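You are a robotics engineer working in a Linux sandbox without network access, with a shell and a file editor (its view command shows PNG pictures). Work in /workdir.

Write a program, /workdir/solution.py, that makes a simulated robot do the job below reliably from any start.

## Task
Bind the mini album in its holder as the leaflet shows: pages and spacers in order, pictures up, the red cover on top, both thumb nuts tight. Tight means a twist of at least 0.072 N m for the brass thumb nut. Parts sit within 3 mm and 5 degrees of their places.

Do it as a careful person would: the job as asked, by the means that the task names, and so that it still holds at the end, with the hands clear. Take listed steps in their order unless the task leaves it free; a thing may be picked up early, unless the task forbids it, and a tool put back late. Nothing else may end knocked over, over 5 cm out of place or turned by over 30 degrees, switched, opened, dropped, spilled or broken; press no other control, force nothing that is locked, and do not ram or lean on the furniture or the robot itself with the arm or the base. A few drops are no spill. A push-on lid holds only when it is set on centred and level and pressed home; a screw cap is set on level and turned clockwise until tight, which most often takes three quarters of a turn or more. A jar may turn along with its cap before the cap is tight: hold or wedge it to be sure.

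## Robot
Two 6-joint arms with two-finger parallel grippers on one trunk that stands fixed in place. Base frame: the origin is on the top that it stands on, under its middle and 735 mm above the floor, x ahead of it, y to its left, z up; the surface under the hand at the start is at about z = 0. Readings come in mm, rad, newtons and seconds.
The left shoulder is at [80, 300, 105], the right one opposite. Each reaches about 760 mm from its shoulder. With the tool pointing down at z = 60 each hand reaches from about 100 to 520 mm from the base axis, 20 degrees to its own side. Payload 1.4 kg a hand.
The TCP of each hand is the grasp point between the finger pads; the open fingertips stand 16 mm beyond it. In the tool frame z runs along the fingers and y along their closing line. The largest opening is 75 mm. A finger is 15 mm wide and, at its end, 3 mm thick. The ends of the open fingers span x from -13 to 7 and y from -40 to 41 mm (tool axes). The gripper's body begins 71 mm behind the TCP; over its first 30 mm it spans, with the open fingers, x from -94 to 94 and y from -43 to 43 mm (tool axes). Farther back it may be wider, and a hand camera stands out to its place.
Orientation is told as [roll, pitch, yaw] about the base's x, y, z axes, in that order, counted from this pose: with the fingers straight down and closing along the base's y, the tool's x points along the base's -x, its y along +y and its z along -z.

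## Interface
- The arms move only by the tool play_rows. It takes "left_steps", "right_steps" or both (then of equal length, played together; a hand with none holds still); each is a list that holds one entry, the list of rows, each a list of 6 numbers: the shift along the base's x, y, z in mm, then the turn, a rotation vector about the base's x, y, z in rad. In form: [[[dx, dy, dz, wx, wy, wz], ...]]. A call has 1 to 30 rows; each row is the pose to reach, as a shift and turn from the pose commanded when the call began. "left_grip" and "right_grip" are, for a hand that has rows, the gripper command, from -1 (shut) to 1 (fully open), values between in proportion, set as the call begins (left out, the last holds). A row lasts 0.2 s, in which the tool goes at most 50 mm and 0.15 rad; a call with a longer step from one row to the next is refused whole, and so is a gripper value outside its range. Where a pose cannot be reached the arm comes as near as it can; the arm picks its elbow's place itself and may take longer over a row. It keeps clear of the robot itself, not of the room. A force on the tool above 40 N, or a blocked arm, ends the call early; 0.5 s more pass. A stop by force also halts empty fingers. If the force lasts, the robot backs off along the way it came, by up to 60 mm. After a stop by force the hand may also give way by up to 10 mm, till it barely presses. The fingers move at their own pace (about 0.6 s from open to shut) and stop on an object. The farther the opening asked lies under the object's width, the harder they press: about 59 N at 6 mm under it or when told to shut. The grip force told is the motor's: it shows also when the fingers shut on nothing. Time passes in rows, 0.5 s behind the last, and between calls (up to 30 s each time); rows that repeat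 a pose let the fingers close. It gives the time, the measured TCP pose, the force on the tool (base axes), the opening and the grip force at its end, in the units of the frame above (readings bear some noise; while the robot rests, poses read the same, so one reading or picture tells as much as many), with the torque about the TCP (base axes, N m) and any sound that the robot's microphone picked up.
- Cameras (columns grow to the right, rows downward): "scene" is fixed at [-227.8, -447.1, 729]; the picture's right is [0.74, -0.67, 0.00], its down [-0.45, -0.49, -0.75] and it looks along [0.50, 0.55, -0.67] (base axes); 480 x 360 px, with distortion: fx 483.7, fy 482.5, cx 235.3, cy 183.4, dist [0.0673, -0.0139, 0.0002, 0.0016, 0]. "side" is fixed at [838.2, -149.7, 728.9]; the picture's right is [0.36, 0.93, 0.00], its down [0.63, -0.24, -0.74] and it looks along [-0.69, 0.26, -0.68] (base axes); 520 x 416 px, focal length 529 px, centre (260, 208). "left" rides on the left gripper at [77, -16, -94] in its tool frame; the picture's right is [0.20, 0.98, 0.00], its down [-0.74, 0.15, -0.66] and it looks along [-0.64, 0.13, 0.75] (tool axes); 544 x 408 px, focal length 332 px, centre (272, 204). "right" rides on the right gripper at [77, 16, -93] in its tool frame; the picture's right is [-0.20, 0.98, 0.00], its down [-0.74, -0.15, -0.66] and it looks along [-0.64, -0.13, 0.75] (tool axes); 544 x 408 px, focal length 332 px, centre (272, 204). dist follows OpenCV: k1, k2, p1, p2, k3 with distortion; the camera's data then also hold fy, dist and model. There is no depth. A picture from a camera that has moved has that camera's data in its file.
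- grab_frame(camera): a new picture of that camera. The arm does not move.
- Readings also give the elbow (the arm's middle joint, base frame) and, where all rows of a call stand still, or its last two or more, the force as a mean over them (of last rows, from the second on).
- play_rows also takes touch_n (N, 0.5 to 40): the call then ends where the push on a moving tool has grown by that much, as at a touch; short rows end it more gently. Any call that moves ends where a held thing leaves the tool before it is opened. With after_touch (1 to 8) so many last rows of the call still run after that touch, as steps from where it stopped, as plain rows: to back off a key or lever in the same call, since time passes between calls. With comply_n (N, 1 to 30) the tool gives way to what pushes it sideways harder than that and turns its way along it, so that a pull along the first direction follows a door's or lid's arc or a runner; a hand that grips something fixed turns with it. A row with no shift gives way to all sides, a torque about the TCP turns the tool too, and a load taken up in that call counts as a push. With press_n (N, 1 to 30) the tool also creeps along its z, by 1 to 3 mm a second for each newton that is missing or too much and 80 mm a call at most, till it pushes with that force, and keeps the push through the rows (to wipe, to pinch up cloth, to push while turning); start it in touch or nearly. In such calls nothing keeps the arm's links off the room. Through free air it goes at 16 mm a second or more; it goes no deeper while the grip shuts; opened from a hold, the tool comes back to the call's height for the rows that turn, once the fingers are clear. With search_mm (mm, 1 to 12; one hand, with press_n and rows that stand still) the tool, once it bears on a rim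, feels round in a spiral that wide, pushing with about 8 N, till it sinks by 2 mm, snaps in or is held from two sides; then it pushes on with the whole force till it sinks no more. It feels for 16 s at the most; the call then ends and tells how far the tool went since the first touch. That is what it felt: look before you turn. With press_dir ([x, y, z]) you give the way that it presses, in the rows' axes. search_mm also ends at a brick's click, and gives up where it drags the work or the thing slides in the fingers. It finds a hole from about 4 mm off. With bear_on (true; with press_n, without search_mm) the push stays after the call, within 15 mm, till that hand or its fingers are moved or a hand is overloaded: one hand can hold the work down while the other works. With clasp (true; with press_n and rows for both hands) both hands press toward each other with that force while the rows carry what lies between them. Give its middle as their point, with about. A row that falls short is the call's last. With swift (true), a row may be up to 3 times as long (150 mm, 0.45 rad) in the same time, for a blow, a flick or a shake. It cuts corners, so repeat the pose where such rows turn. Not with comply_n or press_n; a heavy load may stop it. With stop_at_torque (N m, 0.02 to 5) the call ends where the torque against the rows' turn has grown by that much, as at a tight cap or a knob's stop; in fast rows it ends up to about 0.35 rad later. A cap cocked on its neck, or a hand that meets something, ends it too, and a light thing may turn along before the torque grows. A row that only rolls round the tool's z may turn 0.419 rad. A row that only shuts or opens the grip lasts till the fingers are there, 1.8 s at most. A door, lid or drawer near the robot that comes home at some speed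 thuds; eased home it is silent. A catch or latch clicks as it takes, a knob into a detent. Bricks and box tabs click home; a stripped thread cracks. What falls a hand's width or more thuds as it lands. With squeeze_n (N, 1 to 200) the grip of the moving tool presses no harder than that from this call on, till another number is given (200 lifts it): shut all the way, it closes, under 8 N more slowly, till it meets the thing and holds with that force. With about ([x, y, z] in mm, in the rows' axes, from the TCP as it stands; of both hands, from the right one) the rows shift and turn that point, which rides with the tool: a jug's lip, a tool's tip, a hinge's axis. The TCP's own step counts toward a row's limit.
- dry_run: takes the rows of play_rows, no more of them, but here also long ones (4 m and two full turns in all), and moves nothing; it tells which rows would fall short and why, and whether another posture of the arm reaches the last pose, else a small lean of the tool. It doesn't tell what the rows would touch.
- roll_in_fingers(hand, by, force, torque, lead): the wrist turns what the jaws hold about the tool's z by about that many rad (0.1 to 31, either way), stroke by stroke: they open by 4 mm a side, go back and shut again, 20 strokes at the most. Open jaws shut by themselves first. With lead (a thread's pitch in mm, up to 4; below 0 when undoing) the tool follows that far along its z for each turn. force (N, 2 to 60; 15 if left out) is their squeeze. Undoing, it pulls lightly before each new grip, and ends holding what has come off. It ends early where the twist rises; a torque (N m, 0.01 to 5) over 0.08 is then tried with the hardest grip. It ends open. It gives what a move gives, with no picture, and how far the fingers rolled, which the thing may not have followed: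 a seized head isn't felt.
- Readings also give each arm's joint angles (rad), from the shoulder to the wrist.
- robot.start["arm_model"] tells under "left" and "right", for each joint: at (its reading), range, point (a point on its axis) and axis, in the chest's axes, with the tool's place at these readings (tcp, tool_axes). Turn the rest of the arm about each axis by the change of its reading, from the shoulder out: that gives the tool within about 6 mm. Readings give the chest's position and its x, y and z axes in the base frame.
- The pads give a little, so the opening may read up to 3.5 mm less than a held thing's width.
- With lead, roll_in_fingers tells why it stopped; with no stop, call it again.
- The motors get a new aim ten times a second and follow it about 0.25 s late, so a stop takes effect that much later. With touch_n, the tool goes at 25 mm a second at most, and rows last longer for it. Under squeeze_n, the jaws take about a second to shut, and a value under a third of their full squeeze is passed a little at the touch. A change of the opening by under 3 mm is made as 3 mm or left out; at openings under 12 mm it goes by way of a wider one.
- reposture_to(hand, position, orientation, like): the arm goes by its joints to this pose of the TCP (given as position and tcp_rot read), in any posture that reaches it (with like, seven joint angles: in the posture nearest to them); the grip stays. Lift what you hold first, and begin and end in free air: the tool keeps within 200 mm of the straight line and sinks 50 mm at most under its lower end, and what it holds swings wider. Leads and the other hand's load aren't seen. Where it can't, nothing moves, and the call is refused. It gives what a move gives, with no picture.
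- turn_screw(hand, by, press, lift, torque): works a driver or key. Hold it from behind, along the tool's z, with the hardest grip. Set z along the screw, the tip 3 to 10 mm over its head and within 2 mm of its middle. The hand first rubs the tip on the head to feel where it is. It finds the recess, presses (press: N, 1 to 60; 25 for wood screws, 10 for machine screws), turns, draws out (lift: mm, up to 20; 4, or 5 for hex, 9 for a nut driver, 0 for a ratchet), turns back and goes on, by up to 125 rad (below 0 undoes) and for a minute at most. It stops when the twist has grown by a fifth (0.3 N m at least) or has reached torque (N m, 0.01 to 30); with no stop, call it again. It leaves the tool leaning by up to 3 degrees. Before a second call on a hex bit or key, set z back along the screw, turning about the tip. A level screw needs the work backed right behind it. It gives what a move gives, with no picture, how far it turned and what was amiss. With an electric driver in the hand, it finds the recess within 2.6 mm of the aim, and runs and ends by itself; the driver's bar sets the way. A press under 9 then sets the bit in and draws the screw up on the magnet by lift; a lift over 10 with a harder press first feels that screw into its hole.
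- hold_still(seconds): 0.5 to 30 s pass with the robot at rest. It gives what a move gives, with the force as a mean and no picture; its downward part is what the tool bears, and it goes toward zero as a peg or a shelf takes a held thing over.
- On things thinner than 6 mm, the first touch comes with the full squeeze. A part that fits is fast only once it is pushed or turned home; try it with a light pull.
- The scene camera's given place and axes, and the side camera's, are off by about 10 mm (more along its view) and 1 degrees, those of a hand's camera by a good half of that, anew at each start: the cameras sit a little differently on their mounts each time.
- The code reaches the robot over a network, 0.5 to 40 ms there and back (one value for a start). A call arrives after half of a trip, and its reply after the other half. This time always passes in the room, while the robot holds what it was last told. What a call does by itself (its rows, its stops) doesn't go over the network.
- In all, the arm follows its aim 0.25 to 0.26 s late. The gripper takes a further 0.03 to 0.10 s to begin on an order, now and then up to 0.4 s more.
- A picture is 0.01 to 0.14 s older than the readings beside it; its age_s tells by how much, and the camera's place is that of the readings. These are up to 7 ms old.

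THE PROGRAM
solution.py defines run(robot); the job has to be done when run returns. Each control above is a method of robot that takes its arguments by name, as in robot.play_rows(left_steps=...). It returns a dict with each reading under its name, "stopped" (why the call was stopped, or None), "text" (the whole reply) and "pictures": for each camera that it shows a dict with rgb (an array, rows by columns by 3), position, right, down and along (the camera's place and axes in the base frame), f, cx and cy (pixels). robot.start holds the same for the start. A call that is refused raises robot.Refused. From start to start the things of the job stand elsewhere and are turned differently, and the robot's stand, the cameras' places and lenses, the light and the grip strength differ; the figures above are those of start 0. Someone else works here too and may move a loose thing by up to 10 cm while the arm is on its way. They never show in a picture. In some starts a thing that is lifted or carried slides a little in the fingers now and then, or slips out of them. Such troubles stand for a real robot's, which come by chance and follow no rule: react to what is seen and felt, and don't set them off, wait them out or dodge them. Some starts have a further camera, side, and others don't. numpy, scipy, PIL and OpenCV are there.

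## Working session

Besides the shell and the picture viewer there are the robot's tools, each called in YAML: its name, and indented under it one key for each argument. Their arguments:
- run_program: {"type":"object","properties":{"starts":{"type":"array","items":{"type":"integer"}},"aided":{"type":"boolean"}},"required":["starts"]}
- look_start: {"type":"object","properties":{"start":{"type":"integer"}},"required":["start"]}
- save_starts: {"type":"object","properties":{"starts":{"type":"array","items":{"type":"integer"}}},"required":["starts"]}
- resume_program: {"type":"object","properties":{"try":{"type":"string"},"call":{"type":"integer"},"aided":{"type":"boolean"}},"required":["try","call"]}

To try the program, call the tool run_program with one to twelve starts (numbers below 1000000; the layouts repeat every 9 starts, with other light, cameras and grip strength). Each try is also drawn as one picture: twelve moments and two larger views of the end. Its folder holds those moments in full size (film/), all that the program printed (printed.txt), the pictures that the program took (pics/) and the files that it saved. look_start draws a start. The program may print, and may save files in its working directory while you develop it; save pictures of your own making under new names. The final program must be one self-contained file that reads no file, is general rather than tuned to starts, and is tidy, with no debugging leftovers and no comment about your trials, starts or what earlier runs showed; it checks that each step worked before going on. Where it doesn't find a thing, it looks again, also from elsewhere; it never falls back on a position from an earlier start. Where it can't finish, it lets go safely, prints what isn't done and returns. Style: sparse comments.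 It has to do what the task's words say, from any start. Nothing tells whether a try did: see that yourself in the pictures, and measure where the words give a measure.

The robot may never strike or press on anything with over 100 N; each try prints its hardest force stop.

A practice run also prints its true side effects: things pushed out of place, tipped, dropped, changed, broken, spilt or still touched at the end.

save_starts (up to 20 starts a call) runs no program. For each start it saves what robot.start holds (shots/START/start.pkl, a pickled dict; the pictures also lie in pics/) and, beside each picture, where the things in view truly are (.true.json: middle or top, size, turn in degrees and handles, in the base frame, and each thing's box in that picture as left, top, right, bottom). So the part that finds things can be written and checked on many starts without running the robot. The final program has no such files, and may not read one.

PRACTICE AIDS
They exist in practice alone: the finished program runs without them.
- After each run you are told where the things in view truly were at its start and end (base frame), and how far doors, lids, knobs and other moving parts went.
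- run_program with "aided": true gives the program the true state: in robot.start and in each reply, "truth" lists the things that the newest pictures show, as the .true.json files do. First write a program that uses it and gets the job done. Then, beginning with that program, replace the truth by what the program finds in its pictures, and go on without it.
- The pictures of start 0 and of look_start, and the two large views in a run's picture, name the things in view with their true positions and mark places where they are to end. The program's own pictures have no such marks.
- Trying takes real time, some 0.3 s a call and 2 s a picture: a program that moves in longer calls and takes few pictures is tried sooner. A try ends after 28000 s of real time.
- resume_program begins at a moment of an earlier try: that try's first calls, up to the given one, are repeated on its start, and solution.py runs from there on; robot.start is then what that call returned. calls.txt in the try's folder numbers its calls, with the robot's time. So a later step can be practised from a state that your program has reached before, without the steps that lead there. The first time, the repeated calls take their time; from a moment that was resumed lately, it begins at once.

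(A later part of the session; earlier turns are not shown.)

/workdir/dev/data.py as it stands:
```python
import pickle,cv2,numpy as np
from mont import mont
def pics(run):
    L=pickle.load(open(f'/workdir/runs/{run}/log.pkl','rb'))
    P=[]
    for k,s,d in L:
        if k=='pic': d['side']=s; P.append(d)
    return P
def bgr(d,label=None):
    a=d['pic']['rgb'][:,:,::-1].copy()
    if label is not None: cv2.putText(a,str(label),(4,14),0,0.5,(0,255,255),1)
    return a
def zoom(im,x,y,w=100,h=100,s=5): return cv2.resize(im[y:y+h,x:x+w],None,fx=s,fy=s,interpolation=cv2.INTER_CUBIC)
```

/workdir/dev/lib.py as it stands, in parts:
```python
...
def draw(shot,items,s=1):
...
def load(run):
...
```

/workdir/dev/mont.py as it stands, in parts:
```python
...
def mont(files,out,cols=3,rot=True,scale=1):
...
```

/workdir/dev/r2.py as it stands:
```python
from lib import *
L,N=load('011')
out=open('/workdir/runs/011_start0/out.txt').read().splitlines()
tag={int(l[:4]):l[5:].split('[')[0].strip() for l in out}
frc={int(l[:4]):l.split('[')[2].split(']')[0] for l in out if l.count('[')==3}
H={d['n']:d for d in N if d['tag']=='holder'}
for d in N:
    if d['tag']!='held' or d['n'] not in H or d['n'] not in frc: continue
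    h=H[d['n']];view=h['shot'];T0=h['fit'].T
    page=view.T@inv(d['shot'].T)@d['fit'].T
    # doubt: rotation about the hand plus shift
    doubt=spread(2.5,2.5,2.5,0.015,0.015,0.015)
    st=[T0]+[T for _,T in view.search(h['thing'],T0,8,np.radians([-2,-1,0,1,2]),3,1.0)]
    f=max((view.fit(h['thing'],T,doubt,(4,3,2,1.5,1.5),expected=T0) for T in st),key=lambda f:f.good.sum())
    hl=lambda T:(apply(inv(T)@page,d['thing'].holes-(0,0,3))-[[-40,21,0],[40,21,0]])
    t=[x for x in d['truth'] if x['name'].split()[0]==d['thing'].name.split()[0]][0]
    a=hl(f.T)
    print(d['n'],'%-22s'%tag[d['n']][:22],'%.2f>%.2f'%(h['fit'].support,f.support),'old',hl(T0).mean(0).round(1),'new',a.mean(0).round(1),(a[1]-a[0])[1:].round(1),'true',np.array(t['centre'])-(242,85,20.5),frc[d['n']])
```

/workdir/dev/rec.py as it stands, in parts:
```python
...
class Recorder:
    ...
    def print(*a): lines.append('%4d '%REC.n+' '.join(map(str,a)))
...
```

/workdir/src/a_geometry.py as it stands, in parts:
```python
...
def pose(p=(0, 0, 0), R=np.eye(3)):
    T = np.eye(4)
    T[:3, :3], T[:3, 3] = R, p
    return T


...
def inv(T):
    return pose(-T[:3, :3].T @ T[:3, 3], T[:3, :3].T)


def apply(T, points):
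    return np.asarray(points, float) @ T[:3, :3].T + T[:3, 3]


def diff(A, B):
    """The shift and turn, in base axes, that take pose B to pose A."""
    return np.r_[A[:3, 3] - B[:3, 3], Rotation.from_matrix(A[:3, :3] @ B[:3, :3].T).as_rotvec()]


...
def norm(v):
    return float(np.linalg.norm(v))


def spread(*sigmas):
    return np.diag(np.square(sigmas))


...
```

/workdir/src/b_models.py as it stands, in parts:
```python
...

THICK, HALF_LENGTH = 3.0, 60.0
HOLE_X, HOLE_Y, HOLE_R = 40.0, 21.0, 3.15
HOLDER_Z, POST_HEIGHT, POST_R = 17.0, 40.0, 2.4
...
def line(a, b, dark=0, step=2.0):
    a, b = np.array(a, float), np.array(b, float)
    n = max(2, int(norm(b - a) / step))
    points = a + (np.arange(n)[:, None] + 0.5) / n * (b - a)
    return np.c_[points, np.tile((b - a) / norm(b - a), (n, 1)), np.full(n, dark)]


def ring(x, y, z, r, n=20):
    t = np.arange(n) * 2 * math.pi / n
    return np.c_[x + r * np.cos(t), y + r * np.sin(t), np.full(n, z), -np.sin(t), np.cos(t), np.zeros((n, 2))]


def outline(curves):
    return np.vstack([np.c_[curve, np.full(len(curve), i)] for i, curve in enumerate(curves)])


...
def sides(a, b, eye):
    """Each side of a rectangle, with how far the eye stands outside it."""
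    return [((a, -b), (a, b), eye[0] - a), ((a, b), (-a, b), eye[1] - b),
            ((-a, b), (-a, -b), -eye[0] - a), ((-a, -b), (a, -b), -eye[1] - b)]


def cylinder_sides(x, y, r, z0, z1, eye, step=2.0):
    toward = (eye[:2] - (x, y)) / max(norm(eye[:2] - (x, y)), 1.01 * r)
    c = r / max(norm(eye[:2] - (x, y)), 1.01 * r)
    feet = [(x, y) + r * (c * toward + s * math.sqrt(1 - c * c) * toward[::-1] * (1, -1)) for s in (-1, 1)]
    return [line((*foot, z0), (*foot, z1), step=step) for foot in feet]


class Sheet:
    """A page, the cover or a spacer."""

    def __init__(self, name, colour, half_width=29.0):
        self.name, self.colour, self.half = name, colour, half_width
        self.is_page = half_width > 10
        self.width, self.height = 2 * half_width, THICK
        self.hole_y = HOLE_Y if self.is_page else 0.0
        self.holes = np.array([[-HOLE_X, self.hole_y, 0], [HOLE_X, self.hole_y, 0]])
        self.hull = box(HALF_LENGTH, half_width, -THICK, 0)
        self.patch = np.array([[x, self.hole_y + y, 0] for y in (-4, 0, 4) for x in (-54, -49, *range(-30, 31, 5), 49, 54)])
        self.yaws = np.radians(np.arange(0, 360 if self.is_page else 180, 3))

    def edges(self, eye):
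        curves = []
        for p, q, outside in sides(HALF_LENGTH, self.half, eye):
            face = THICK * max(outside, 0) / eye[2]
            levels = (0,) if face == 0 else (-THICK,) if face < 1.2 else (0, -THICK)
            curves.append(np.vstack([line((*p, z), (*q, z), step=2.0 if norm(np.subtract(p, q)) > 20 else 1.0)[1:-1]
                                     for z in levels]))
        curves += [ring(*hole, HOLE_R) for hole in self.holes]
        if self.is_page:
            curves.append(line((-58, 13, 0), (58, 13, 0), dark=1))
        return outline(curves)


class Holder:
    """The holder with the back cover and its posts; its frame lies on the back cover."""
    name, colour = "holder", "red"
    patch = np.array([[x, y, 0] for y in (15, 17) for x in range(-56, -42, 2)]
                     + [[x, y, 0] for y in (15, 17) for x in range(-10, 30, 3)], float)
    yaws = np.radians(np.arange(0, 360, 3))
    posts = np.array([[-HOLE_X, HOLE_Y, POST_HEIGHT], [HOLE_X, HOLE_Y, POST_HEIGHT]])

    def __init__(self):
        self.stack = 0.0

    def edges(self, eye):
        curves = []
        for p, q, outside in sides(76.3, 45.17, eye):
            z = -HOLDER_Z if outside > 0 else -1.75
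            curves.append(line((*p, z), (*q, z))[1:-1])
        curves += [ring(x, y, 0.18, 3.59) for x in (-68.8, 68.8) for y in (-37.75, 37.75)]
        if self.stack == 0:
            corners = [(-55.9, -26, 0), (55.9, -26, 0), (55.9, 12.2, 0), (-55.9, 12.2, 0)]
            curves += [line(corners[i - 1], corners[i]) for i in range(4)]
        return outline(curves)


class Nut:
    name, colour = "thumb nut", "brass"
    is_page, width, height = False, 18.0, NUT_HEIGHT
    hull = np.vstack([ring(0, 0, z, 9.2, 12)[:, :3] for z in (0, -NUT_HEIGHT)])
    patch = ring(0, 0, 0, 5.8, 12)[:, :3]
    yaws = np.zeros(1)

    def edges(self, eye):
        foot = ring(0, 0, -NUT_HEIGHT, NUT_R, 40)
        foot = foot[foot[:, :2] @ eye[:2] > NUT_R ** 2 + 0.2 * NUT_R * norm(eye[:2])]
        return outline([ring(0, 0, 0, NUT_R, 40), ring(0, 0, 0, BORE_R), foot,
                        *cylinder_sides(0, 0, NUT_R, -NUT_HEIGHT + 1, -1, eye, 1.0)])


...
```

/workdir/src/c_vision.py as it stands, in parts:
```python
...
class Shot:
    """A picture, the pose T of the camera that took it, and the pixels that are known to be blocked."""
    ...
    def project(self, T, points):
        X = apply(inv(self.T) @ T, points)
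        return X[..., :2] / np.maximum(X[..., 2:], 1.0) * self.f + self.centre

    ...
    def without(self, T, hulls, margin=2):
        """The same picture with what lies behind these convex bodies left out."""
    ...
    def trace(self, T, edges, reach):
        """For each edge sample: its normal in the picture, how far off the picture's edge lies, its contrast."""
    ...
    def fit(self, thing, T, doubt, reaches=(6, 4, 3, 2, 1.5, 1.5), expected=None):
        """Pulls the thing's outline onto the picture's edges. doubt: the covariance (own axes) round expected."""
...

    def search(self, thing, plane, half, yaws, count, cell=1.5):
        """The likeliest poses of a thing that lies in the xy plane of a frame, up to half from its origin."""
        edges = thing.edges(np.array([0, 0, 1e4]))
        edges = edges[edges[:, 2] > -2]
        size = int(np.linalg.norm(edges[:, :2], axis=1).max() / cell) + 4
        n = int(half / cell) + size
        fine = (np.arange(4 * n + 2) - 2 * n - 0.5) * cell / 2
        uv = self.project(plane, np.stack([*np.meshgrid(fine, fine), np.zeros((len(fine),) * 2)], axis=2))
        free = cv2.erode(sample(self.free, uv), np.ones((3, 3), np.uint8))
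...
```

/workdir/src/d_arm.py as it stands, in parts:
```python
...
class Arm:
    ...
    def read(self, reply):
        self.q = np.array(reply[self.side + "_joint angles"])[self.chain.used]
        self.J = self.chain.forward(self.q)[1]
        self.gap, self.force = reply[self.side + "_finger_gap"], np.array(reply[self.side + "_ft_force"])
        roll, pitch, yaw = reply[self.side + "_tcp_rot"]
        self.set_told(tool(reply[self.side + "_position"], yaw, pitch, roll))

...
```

```bash
cd /workdir && python3 - <<'EOF'
import re
p='src/b_models.py';t=open(p).read()
t=t.replace('''        for p, q, outside in sides(HALF_LENGTH, self.half, eye):''','''        for p, q, outside in sides(HALF_LENGTH - BEVEL, self.half - BEVEL, eye):''')
t=t.replace('THICK, HALF_LENGTH = 3.0, 60.0','THICK, HALF_LENGTH, BEVEL = 3.0, 60.0, 0.13')
old=t[t.index('    posts = np.array'):t.index('class Nut:')]
new='''    profile = ((-0.96, -0.75), (0, -3.95), (-0.16, -15.8))

    def __init__(self):
        self.stack = 0.0

    def edges(self, eye):
        curves = []
        for i, (_, _, outside) in enumerate(sides(77, 45.93, eye)):
            out, z = max(self.profile, key=lambda corner: (corner[0] - outside) / (eye[2] - corner[1]))
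            p, q, _ = sides(77 + out, 45.93 + out, eye)[i]
            curves.append(line((*p, z), (*q, z))[1:-1])
        curves += [ring(x, y, 0.3, 3.56) for x in (-69.06, 69.06) for y in (-37.95, 37.95)]
        if self.stack == 0:
            corners = [(-55.9, -26, 0), (55.9, -26, 0), (55.9, 12.2, 0), (-55.9, 12.2, 0)]
            curves += [line(corners[i - 1], corners[i]) for i in range(4)]
        return outline(curves)


class Posts:
    """Both posts from a height up, in the back cover's frame."""

    def __init__(self, bare_from):
        self.bare_from = bare_from

    def edges(self, eye):
        curves = []
        for x in (-HOLE_X, HOLE_X):
            curves += cylinder_sides(x, HOLE_Y, POST_R, self.bare_from, POST_HEIGHT - 2, eye, 1.0)
            curves.append(ring(x, HOLE_Y, POST_HEIGHT, 1.5, 12))
        return outline(curves)


'''
t=t.replace(old,new);open(p,'w').write(t)
EOF
cat > dev/r7.py <<'EOF'
from lib import *
L,N=load('011')
R=[];PO=[]
for d in N:
    if d['tag']=='holder' and d['n']<55:
        h=Holder();h.stack=1e-6;s=d['shot'];f=s.fit(h,d['fit'].T,spread(3,3,3,.02,.02,.02),(4,3,2,1.5,1.5))
        e=Holder().edges(apply(inv(f.T),s.T[:3,3]));uv,nr,off,con,seen=s.trace(f.T,e,2)
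        o=[]
        for c,dv in zip((8,9,10,11),((-1,0,0),(0,-1,0),(1,0,0),(0,1,0))):
            k=(e[:,7]==c)&(con>.1);g=((s.project(f.T,e[k,:3]+dv)-uv[k])*nr[k]).sum(1);o.append(np.median(off[k]/g) if k.sum()>5 else np.nan)
        p=s.fit(Posts(3),f.T,spread(.5,.5,.02,.001,.001,.006),(3,2,1.5,1.5))
        print(d['n'],round(f.support,2),np.array(o),'posts',round(p.support,2),diff(inv(f.T)@p.T,np.eye(4))[[0,1,5]]*[1,1,1e3])
EOF
python3 dev/r7.py
cd dev; sed -i 's/-(242,85,20.5)/-(242,85,20.1)/; s/    hl=lambda/    page=view.T@inv(d["shot"].T)@d["shot"].fit(d["thing"],d["fit"].T,spread(1.5,1,1.5,.03,.05,.02),(3,2,1.5,1.5)).T\n    hl=lambda/' r2.py; python3 r2.py | awk '{print}' | cut -c1-37,60-150 | head -80
```

```text
12 0.99 [ 0.06  0.18  0.56 -0.06] posts 0.96 [ 0.13 -0.1  -0.6 ]
14 0.98 [0.04 0.06 0.47 0.01] posts 0.88 [0.16 0.03 1.08]
16 0.96 [-0.03  0.15  0.61 -0.04] posts 0.93 [ 0.07 -0.05  2.4 ]
41 0.99 [ 0.13  0.23  0.55 -0.06] posts 0.94 [ 0.09 -0.03  1.45]
43 0.99 [ 0.03  0.21  0.54 -0.07] posts 0.94 [-0.    0.    2.38]
45 0.99 [-0.03  0.29  0.6  -0.1 ] posts 0.88 [ 0.12 -0.09  0.81]
74 above                  0.98>0.99 ow [-0.3  0.9 45.5] [ 0.1 -0.2] true [ 1.   1.  45.9] 0.  0.7 0.3
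76 wobbled to 34          0.92>0.90 ow [-1.  -0.7 35.3] [ 0.1 -0.3] true [ 0.  -1.  34.9] -0.8 -0.3  0.5
78 push (1, 0)            0.58>0.82 ow [-0.1  0.1 35.4] [0.6 0.6] true [ 1.   0.  34.9] -0.4 -0.5 -0.5
80 push (-1, 0)           0.66>0.81 ow [-1.8  0.1 35.6] [ 0.4 -0.3] true [ 0.   0.  34.9] -1.  -0.3 -0.3
82 push (0, 1)            0.98>0.94 ow [-2.7  2.5 35.8] [ 0.4 -0.9] true [-1.   3.  34.9]  0.5 -0.2 -0.3
84 push (0, -1)           0.86>0.85 ow [-2.7  0.6 35.8] [ 0.4 -0.7] true [-1.   1.  34.9] -1.3 -1.1 -0.9
86 wobbled to 18          0.84>0.86 ow [-2.4 -0.7 30.6] [ 0.4 -0.8] true [-1.  -1.  29.9] 2.  2.7 9.9
88 push (1, 0)            0.86>0.86 ow [-0.1  0.5 25.9] [0.3 0.2] true [ 1.   0.  25.9] -0.7 -1.6  0.2
90 push (-1, 0)           0.65>0.95 ow [-1.9  0.9 26.3] [ 0.1 -0.5] true [ 0.   1.  25.9] -0.9 -1.5 -1.3
92 push (0, 1)            0.94>0.94 ow [-2.8  2.6 26.7] [ 0.2 -0.9] true [-1.   3.  25.9] 0.9 0.8 0.4
94 push (0, -1)           0.86>0.86 ow [-2.3  1.  26.5] [ 0.3 -0.9] true [-1.   1.  25.9] 0.9 0.6 0.4
96 up                     0.74>0.86 ow [-0.3  1.2 38.6] [0.1 0. ] true [ 1.   1.  37.9]  0.6 -1.9 -0.1
98 side (2, 0, 0) 32      0.54>0.86 ow [-0.1  1.4 33.8] [0.4 0. ] true [ 1.   1.  33.9] -0.6  0.   2.3
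100 side (2, 0, 0) 29      0.51>0.85 ew [-0.1  0.  30.3] [ 0.5 -0.2] true [ 1.   0.  29.9] 0.3 0.5 1.2
102 side (2, 0, 0) 26      0.85>0.84 ew [-0.1 -0.1 28.7] [ 0.5 -0.2] true [ 1.   0.  28.9] -0.2 -0.2  1.2
104 side (2, 0, 0) 23      0.56>0.83 ew [-0.2 -0.4 26. ] [ 0.5 -0.1] true [ 1.  -1.  25.9] -0.7 -0.7  1. 
106 up                     0.66>0.91 ew [-0.1  1.1 35.5] [0.3 0. ] true [ 1.   1.  34.9] -0.7 -2.6 -1.6
108 side (0, 2, 0) 32      0.74>0.85 ew [ 0.1  1.3 34.9] [-0.   0.1] true [ 1.   1.  34.9] -2.8 -4.9 -1.3
110 side (0, 2, 0) 29      0.77>0.87 ew [ 0.1  1.4 31.7] [-0.2 -0.1] true [ 1.   1.  31.9] -0.5 -0.6  4.1
112 side (0, 2, 0) 26      0.78>0.84 ew [-0.1  1.4 31.6] [-0.1  0.6] true [ 1.   1.  30.9] 1.1 1.8 4.9
114 side (0, 2, 0) 23      0.70>0.86 ew [ 0.1  1.3 31.3] [-0.   0.4] true [ 1.   1.  30.9] 1.3 1.  7.3
122 above                  0.78>0.99 ew [ 0.8 -0.4 43.3] [0.4 1.2] true [ 2.   0.  42.9] 0.6 3.2 0. 
124 wobble from (1.2, 0, 0 0.93>0.98 ew [-0.2 -2.7 40.2] [-0.   0.6] true [ 1.  -3.  39.9] 1.8 3.8 7.6
126 to 22                  0.54>0.98 ew [-0.1 -2.4 39.9] [0.  0.4] true [ 1.  -2.  39.9]  1.9  1.  12. 
135 above                  0.85>0.98 ew [-1.1 -1.1 42. ] [0.3 0. ] true [ 0.  -1.  41.9] 1.5 4.2 0.7
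137 wobble from (0, -1.8,  0.98>0.99 ew [-1.5 -2.1 40.3] [0.3 0.7] true [ 0.  -2.  39.9] 1.9 4.3 3.2
139 to 22                  0.84>0.98 ew [-1.5 -1.7 40.2] [0.3 0.4] true [ 0.  -2.  39.9] 0.3 0.4 9.8
148 above                  1.00>0.99 ew [-2.9 -0.3 45.1] [ 0.1 -0.2] true [-2.   0.  44.9] -1.1  0.1 -0.6
150 wobble from (-2.4, 0,  0.61>0.96 ew [-4.5 -2.6 40.5] [-0.   0.5] true [-3.  -3.  39.9] 1.3 0.7 5.9
152 to 22                  0.63>0.99 ew [-4.4 -2.8 40.3] [-0.   0.4] true [-3.  -3.  39.9] -0.4  0.  10.7
157 above                  1.00>1.00 ew [-1.   1.3 46.3] [0.  0.4] true [ 0.   1.  45.9] -1.5 -1.9 -0.3
160 low                    0.59>0.94 ew [-2.5 -1.   5.3] [0.  0.2] true [-1.  -1.   4.9] -0.3 -2.   2.2
190 above                  0.91>0.92 ew [-1.  -0.6 46.1] [-0.6  0.2] true [-1.  -1.  45.9]  2.  -2.4 -0.6
192 wobbled to 34          0.59>0.96 ew [-0.1 -1.  39.4] [-0.5 -0.1] true [ 0.  -1.  39.9] 0.4 0.5 3.9
194 push (1, 0)            0.95>0.93 ew [ 0.9 -0.8 39.5] [-0.5  0.5] true [ 1.  -1.  39.9] 0.3 0.1 2.1
196 push (-1, 0)           0.69>0.91 ew [-1.3 -0.1 39.5] [-0.4 -0.3] true [-2.   0.  39.9]  0.1  0.8 -0.8
198 push (0, 1)            0.87>0.92 ew [-1.8  1.9 39.8] [-0.4 -0.2] true [-2.   2.  39.9] 0.  0.  0.5
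200 push (0, -1)           0.76>0.90 ew [-1.7  0.7 39.6] [-0.4 -0.4] true [-2.   1.  39.9] -0.5  0.2 -0.4
202 wobbled to 18          0.92>0.98 ew [-1.3  0.8 30.7] [-0.6 -0.2] true [-2.   1.  30.9]  1.3 -1.9 12.3
204 push (1, 0)            0.57>0.94 ew [-1.1  0.7 30.9] [-0.8 -0.1] true [-1.   1.  30.9] -1.3 -0.8  7.1
206 push (-1, 0)           0.94>0.93 ew [-1.1  0.6 30.8] [-0.7 -0.3] true [-1.   1.  30.9]  0.5 -0.2 -0.2
208 push (0, 1)            0.52>0.98 ew [-1.3  0.9 31. ] [-0.9 -0.1] true [-2.   1.  30.9]  0.6 -0.6  1.2
210 push (0, -1)           0.92>0.95 ew [-1.2  0.3 30.7] [-0.8 -0.3] true [-2.   0.  30.9] -0.2  0.4  0.4
212 up                     0.95>0.95 ew [ 0.  -0.9 35.6] [-0.6  0. ] true [ 0.  -1.  35.9]  0.2  0.7 -1. 
214 side (2, 0, 0) 32      0.86>0.93 ew [ 0.3  0.9 32.7] [ 0.  -0.2] true [ 0.   1.  32.9] -1.6  0.1  1.4
216 side (2, 0, 0) 29      0.98>0.97 ew [ 0.6  0.6 31. ] [-0.2 -0. ] true [ 1.   1.  30.9] -0.2  0.9  1.9
218 side (2, 0, 0) 26      0.89>0.90 ew [ 0.7  0.6 30.7] [ 0.  -0.3] true [ 1.   1.  30.9] 0.7 0.4 5.1
220 side (2, 0, 0) 23      0.44>0.95 ew [ 0.7  0.6 30.7] [-0.1 -0.3] true [ 1.   1.  30.9]  1.8 -0.6 10.1
222 up                     0.91>0.92 ew [ 1.   0.2 34.9] [0.1 0.2] true [ 1.   0.  34.9]  0.4  0.6 -2.2
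224 side (0, 2, 0) 32      0.92>0.98 ew [-0.3  1.3 32.5] [-0.1  0. ] true [ 0.   1.  32.9]  2.6 -2.8  0.8
226 side (0, 2, 0) 29      0.98>0.95 ew [-0.4  1.4 31.1] [-0.1  0.2] true [ 0.   1.  30.9]  2.4 -3.1  3.4
228 side (0, 2, 0) 26      0.98>0.94 ew [-0.4  1.4 30.9] [-0.1  0.2] true [ 0.   1.  30.9]  1.1 -1.1  8.1
230 side (0, 2, 0) 23      1.00>0.97 ew [-0.5  1.4 30.8] [-0.1 -0.1] true [ 0.   1.  30.9]  1.6 -1.9 11.9
235 above                  0.96>0.97 ew [-0.1 -0.4 45.3] [ 0.1 -0.3] true [ 0.   0.  45.9]  1.  -0.5 -0.4
237 wobble from (1.2, 0, 0 0.98>0.92 ew [-0.4  0.3 33.9] [-0.2 -0.5] true [-1.   0.  33.9] 0.4 0.2 0.8
239 to 22                  0.95>0.97 ew [-1.4  0.2 21.9] [-0.4 -0.2] true [-1.   0.  21.9] 0.8 1.4 0.5
245 above                  0.95>0.97 ew [-0.  -1.6 46.1] [ 0.3 -0.1] true [ 0.  -2.  45.9] -0.2  0.  -0.4
247 wobble from (0, -1.8,  0.97>0.94 ew [-2.  -0.5 39.6] [-0.1 -0.4] true [-2.   0.  39.9] 0.3 0.  7.3
249 to 22                  0.71>0.89 ew [-2.1 -0.5 39.6] [-0.3 -0.2] true [-2.   0.  39.9]  1.3 -0.7 17.5
258 above                  0.98>0.98 ew [-2.2 -1.3 43.8] [-0.1 -0.6] true [-3.  -1.  43.9]  1.7 -0.9  0.2
260 wobble from (-2.4, 0,  0.93>0.91 ew [-3.7  0.2 39.7] [ 0.1 -0.4] true [-4.   0.  39.9]  1.  -0.6  7.8
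262 to 22                  0.70>0.95 ew [-3.6  0.3 39.5] [-0.1 -0.4] true [-4.   0.  39.9] -0.3 -1.1 16.9
268 above                  0.97>0.97 ew [-0.8 -0.2 45. ] [-0.1 -0.5] true [-1.   0.  44.9]  0.1  0.6 -0.5
271 low                    0.22>0.95 ew [-3.3  0.4 39.6] [-1.   0.1] true [-4.   1.  39.9]  1.   0.5 26.4
```

```bash
cd /workdir && cat > dev/r8.py <<'EOF'
from lib import *
L,N=load('011')
H={d['n']:d for d in N if d['tag']=='holder'};Pg={d['n']:d for d in N if d['tag']=='held'}
ims=[]
for n in (67,74,88,102,104,160,190,202,230,239):
    h,d=H[n],Pg[n];view=h['shot'];T0=h['fit'].T;full=d['shot']
    pf=full.fit(d['thing'],d['fit'].T,spread(1.5,1,1.5,.03,.05,.02),(3,2,1.5,1.5));page=view.T@inv(full.T)@pf.T
    print(n,'page off',diff(inv(d['fit'].T)@pf.T,np.eye(4))*[1,1,1,1e3,1e3,1e3],'page tilt in base',Rotation.from_matrix(page[:3,:3]).as_rotvec()*1e3)
    for rot in (.004,.015,.05):
        doubt=spread(2.5,2.5,2.5,rot,rot,rot)
        st=[T0]+[T for _,T in view.search(h['thing'],T0,8,np.radians([-2,-1,0,1,2]),3,1.0)]
        f=max((view.fit(h['thing'],T,doubt,(4,3,2,1.5,1.5),expected=T0) for T in st),key=lambda f:f.good.sum())
        a=apply(inv(f.T)@page,d['thing'].holes-(0,0,3))-[[-40,21,0],[40,21,0]]
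        s=Shot(d['pic'],view.T).without(view.T@inv(full.T),[]);s.free=full.free
        ps=s.fit(Posts(min(a[:,2].mean()+5,35)),f.T,spread(1,1,.02,.001,.001,.006),(3,2,1.5,1.5))
        print('   ',rot,round(f.support,2),a.mean(0),'tilt',Rotation.from_matrix(f.T[:3,:3]).as_rotvec()*1e3,'posts',round(ps.support,2),diff(inv(f.T)@ps.T,np.eye(4))[[0,1,5]]*[1,1,1e3])
        if rot==.015 and n in(74,104):
            pf.T=page;ims.append(draw(s,[(h['thing'],f),(d['thing'],pf),(Posts(min(a[:,2].mean()+5,35)),ps)],3)[:950,300:1150])
mont(ims,'/workdir/tmp/a.png',2,False)
EOF
python3 dev/r8.py
```

```text
67 page off [-0.19 -0.    0.14 -2.22 -0.52 -0.1 ] page tilt in base [  2.11  -2.72 -26.39]
    0.004 0.97 [-10.99 -44.93  54.26] tilt [ -2.04   1.62 -23.39] posts 0.94 [ 0.22  0.15 -0.38]
    0.015 0.97 [-10.89 -45.11  54.07] tilt [ -5.29   0.84 -23.77] posts 0.94 [ 0.26  0.02 -0.23]
    0.05 0.97 [-10.8  -45.27  53.89] tilt [ -8.18   0.09 -24.2 ] posts 0.89 [ 0.3  -0.09 -0.1 ]
74 page off [-0.15 -0.02  0.1  -1.6  -0.82  0.02] page tilt in base [ -0.35  -1.12 -18.16]
    0.004 0.99 [-0.43  0.96 45.64] tilt [ -1.73  -0.36 -18.82] posts 0.0 [-0.01 -0.    0.  ]
    0.015 0.99 [-0.29  0.93 45.47] tilt [ -3.29  -3.71 -19.98] posts 0.0 [-0. -0. -0.]
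    0.05 0.98 [-0.15  0.87 45.32] tilt [ -5.04  -6.89 -20.75] posts 0.0 [-0. -0. -0.]
88 page off [-0.21  0.    0.16 -2.24 -0.22 -0.2 ] page tilt in base [  3.94  -7.37 -14.25]
    0.004 0.86 [-0.18  0.55 25.93] tilt [  0.22  -2.41 -17.52] posts 0.85 [0.45 0.08 0.7 ]
    0.015 0.86 [-0.1   0.47 25.87] tilt [ -2.08  -4.9  -17.73] posts 0.83 [ 0.55 -0.03  0.6 ]
    0.05 0.86 [-0.05  0.43 25.81] tilt [ -4.13  -7.06 -18.35] posts 0.9 [ 0.56 -0.17  0.16]
102 page off [-0.17 -0.01  0.13 -2.02 -0.73 -0.12] page tilt in base [ -2.09   0.32 -16.52]
    0.004 0.84 [-0.09  0.06 28.62] tilt [ -0.63  -1.86 -21.02] posts 0.72 [0.41 0.06 0.26]
    0.015 0.84 [-0.13 -0.05 28.75] tilt [ -5.22  -2.06 -22.55] posts 0.78 [ 0.56  0.03 -0.36]
    0.05 0.84 [-0.16 -0.21 28.89] tilt [ -9.6   -2.05 -23.26] posts 0.78 [ 0.68 -0.04 -0.84]
104 page off [-0.16 -0.01  0.11 -2.16 -0.72  0.04] page tilt in base [ -3.5    0.44 -15.89]
    0.004 0.83 [-0.16 -0.4  25.96] tilt [ -0.76  -0.12 -20.56] posts 0.6 [ 0.47 -0.03 -1.31]
    0.015 0.83 [-0.17 -0.43 25.98] tilt [ -3.41  -0.93 -22.02] posts 0.75 [ 0.49  0.03 -1.67]
    0.05 0.83 [-0.16 -0.49 26.  ] tilt [ -5.45  -1.77 -22.49] posts 0.79 [ 0.54 -0.06 -1.43]
160 page off [-0.22  0.02  0.24 -1.77 -0.7   0.05] page tilt in base [ -4.52  -1.27 -13.15]
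    0.004 0.95 [-2.44 -0.94  5.18] tilt [ -0.06   1.39 -13.09] posts 0.89 [-0.41 -0.33  0.75]
    0.015 0.94 [-2.47 -1.    5.32] tilt [ -3.47   1.37 -13.28] posts 0.92 [-0.27 -0.44  1.11]
    0.05 0.95 [-2.49 -1.03  5.42] tilt [ -5.41   1.93 -13.64] posts 0.91 [-0.17 -0.49  1.68]
190 page off [-0.27 -0.09  0.27  1.19  0.96  0.65] page tilt in base [ -9.59  -4.48 -21.05]
    0.004 0.9 [-1.   -0.51 46.11] tilt [  0.27  -0.95 -14.34] posts 0.06 [ 0.14 -0.35 -0.04]
    0.015 0.92 [-0.97 -0.61 46.07] tilt [ -0.79  -1.48 -13.54] posts 0.06 [ 0.14 -0.32  0.03]
    0.05 0.91 [-0.94 -0.67 46.04] tilt [ -1.69  -2.07 -13.48] posts 0.0 [ 0.06 -0.12 -0.01]
202 page off [-0.13 -0.09  0.25  2.82  1.74  0.63] page tilt in base [  3.75   3.43 -15.8 ]
    0.004 0.95 [-1.28  0.81 30.6 ] tilt [ -0.79  -0.7  -11.96] posts 0.9 [-0.48  0.33  0.56]
    0.015 0.98 [-1.32  0.78 30.69] tilt [ 3.09  1.17 -8.53] posts 0.9 [-0.49  0.43 -0.03]
    0.05 0.96 [-1.34  0.89 30.7 ] tilt [ 6.94  2.05 -7.36] posts 0.87 [-0.53  0.58 -0.24]
230 page off [-0.27 -0.1   0.28  1.99  0.89  0.37] page tilt in base [ -0.67   1.1  -14.14]
    0.004 0.98 [-0.48  1.33 30.79] tilt [ -0.09   0.07 -14.08] posts 0.94 [0.18 0.24 0.27]
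    0.015 0.97 [-0.48  1.41 30.78] tilt [  3.     0.41 -13.03] posts 0.94 [0.15 0.32 0.02]
    0.05 0.97 [-0.47  1.5  30.74] tilt [  5.68   0.34 -12.48] posts 0.91 [ 0.11  0.4  -0.1 ]
239 page off [-0.32 -0.12  0.28  3.11  0.59  0.01] page tilt in base [ 14.62   5.61 -19.12]
    0.004 0.97 [-1.28  0.14 21.74] tilt [  1.13   1.04 -15.13] posts 0.91 [-0.37  0.36 -0.03]
    0.015 0.97 [-1.36  0.24 21.89] tilt [  6.56   3.65 -13.65] posts 0.89 [-0.25  0.64 -1.36]
    0.05 0.95 [-1.4   0.37 21.95] tilt [ 11.38   5.15 -12.85] posts 0.91 [-0.26  0.84 -1.82]
```

View /workdir/tmp/a.png

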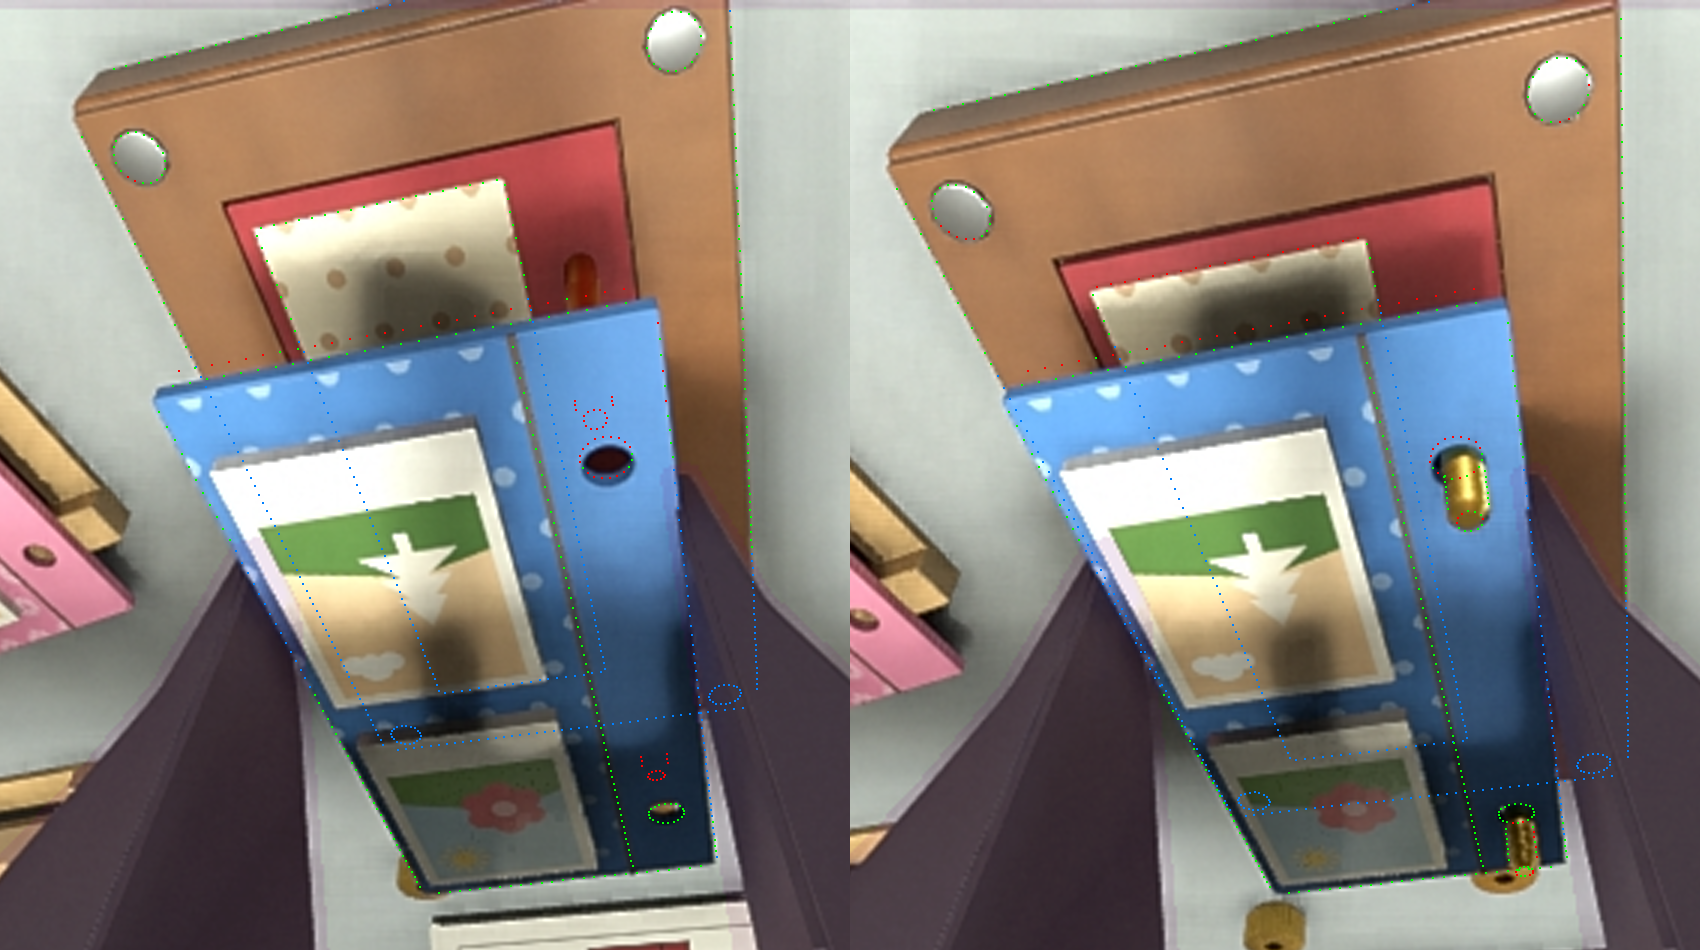

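```bash
cd /workdir && python3 - <<'EOF'
p='src/b_models.py';t=open(p).read()
t=t.replace('''        curves += [ring(*hole, HOLE_R) for hole in self.holes]
''','''        curves += [bore(*hole[:2], HOLE_R, THICK, eye) for hole in self.holes]
''')
t=t.replace('''class Sheet:''','''def bore(x, y, r, depth, eye):
    """A hole's upper rim, and as much of its lower rim as shows."""
    lower = ring(x, y, -depth, r, 28)
    crossing = lower[:, :2] + (eye[:2] - lower[:, :2]) * depth / (eye[2] + depth)
    return np.vstack([ring(x, y, 0, r, 28), lower[np.linalg.norm(crossing - (x, y), axis=1) < r - 0.5]])


class Sheet:''')
t=t.replace("corners = [(-55.9, -26, 0), (55.9, -26, 0), (55.9, 12.2, 0), (-55.9, 12.2, 0)]","corners = [(-56.05, -26.05, 0), (56.05, -26.05, 0), (56.05, 12.2, 0), (-56.05, 12.2, 0)]")
open(p,'w').write(t)
p='src/c_vision.py';t=open(p).read()
t=t.replace('''    def search(self''','''    def best_fit(self, thing, starts, doubt, expected, reaches=(4, 3, 2, 1.5, 1.5)):
        """The best of the fits from these poses; neighbouring edges may lead a single one astray."""
        fit = max((self.fit(thing, T, doubt, reaches, expected) for T in starts), key=lambda f: f.good.sum())
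        ahead = np.r_[(fit.T[:3, 3] - self.T[:3, 3])[:2], 0]
        others = [self.fit(thing, pose(way * ahead / norm(ahead)) @ fit.T, doubt, (2, 1.5, 1.5), expected) for way in (-1.4, 1.4)]
        return max([fit] + others, key=lambda f: f.good.sum())

    def search(self''')
open(p,'w').write(t)
EOF
cat > dev/r9.py <<'EOF'
from lib import *
L,N=load('011')
H={d['n']:d for d in N if d['tag']=='holder'};E={};RR=[]
for d in N:
    if d['tag']!='held' or d['n'] not in H: continue
    h=H[d['n']];view=h['shot'];T0=h['fit'].T;full=d['shot']
    pf=full.best_fit(d['thing'],[d['fit'].T],spread(1.5,1,1.5,.03,.05,.02),d['fit'].T);page=view.T@inv(full.T)@pf.T
    e=d['thing'].edges(apply(inv(pf.T),full.T[:3,3]));uv,nr,off,con,seen=full.trace(pf.T,e,1.5)
    k=(e[:,7]==4)&(con>.1);rad=e[k,:3]*(1,1,0)-(-40,21,0);g=((full.project(pf.T,e[k,:3]+rad/3.15)-uv[k])*nr[k]).sum(1);RR.append(np.median(off[k]/g))
    st=[T0]+[T for _,T in view.search(h['thing'],T0,8,np.radians([-2,-1,0,1,2]),2,1.0)]
    f=view.best_fit(h['thing'],st,spread(2.5,2.5,2.5,.006,.006,.006),T0)
    t=[x for x in d['truth'] if x['name'].split()[0]==d['thing'].name.split()[0]][0]
    c=apply(inv(f.T)@page,(0,0,0))-(np.array(t['centre'])-(242,85,17.1))
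    E.setdefault(d['thing'].name,[]).append(np.r_[c,pf.support,f.support])
for k,v in E.items(): print(k,np.mean(v,0),np.std(v,0),np.abs(v).max(0))
print(np.median(RR[:40]),np.median(RR[40:]))
EOF
python3 dev/r9.py
```

```text
blue page [ 0.1   0.18 -0.08  0.94  0.91] [0.27 0.3  0.3  0.03 0.06] [0.53 0.6  0.7  0.98 0.99]
green page [ 0.05 -0.02 -0.14  0.92  0.94] [0.37 0.31 0.26 0.03 0.02] [0.77 0.67 0.57 0.97 0.98]
0.0502387337349125 0.09741523538853844
```

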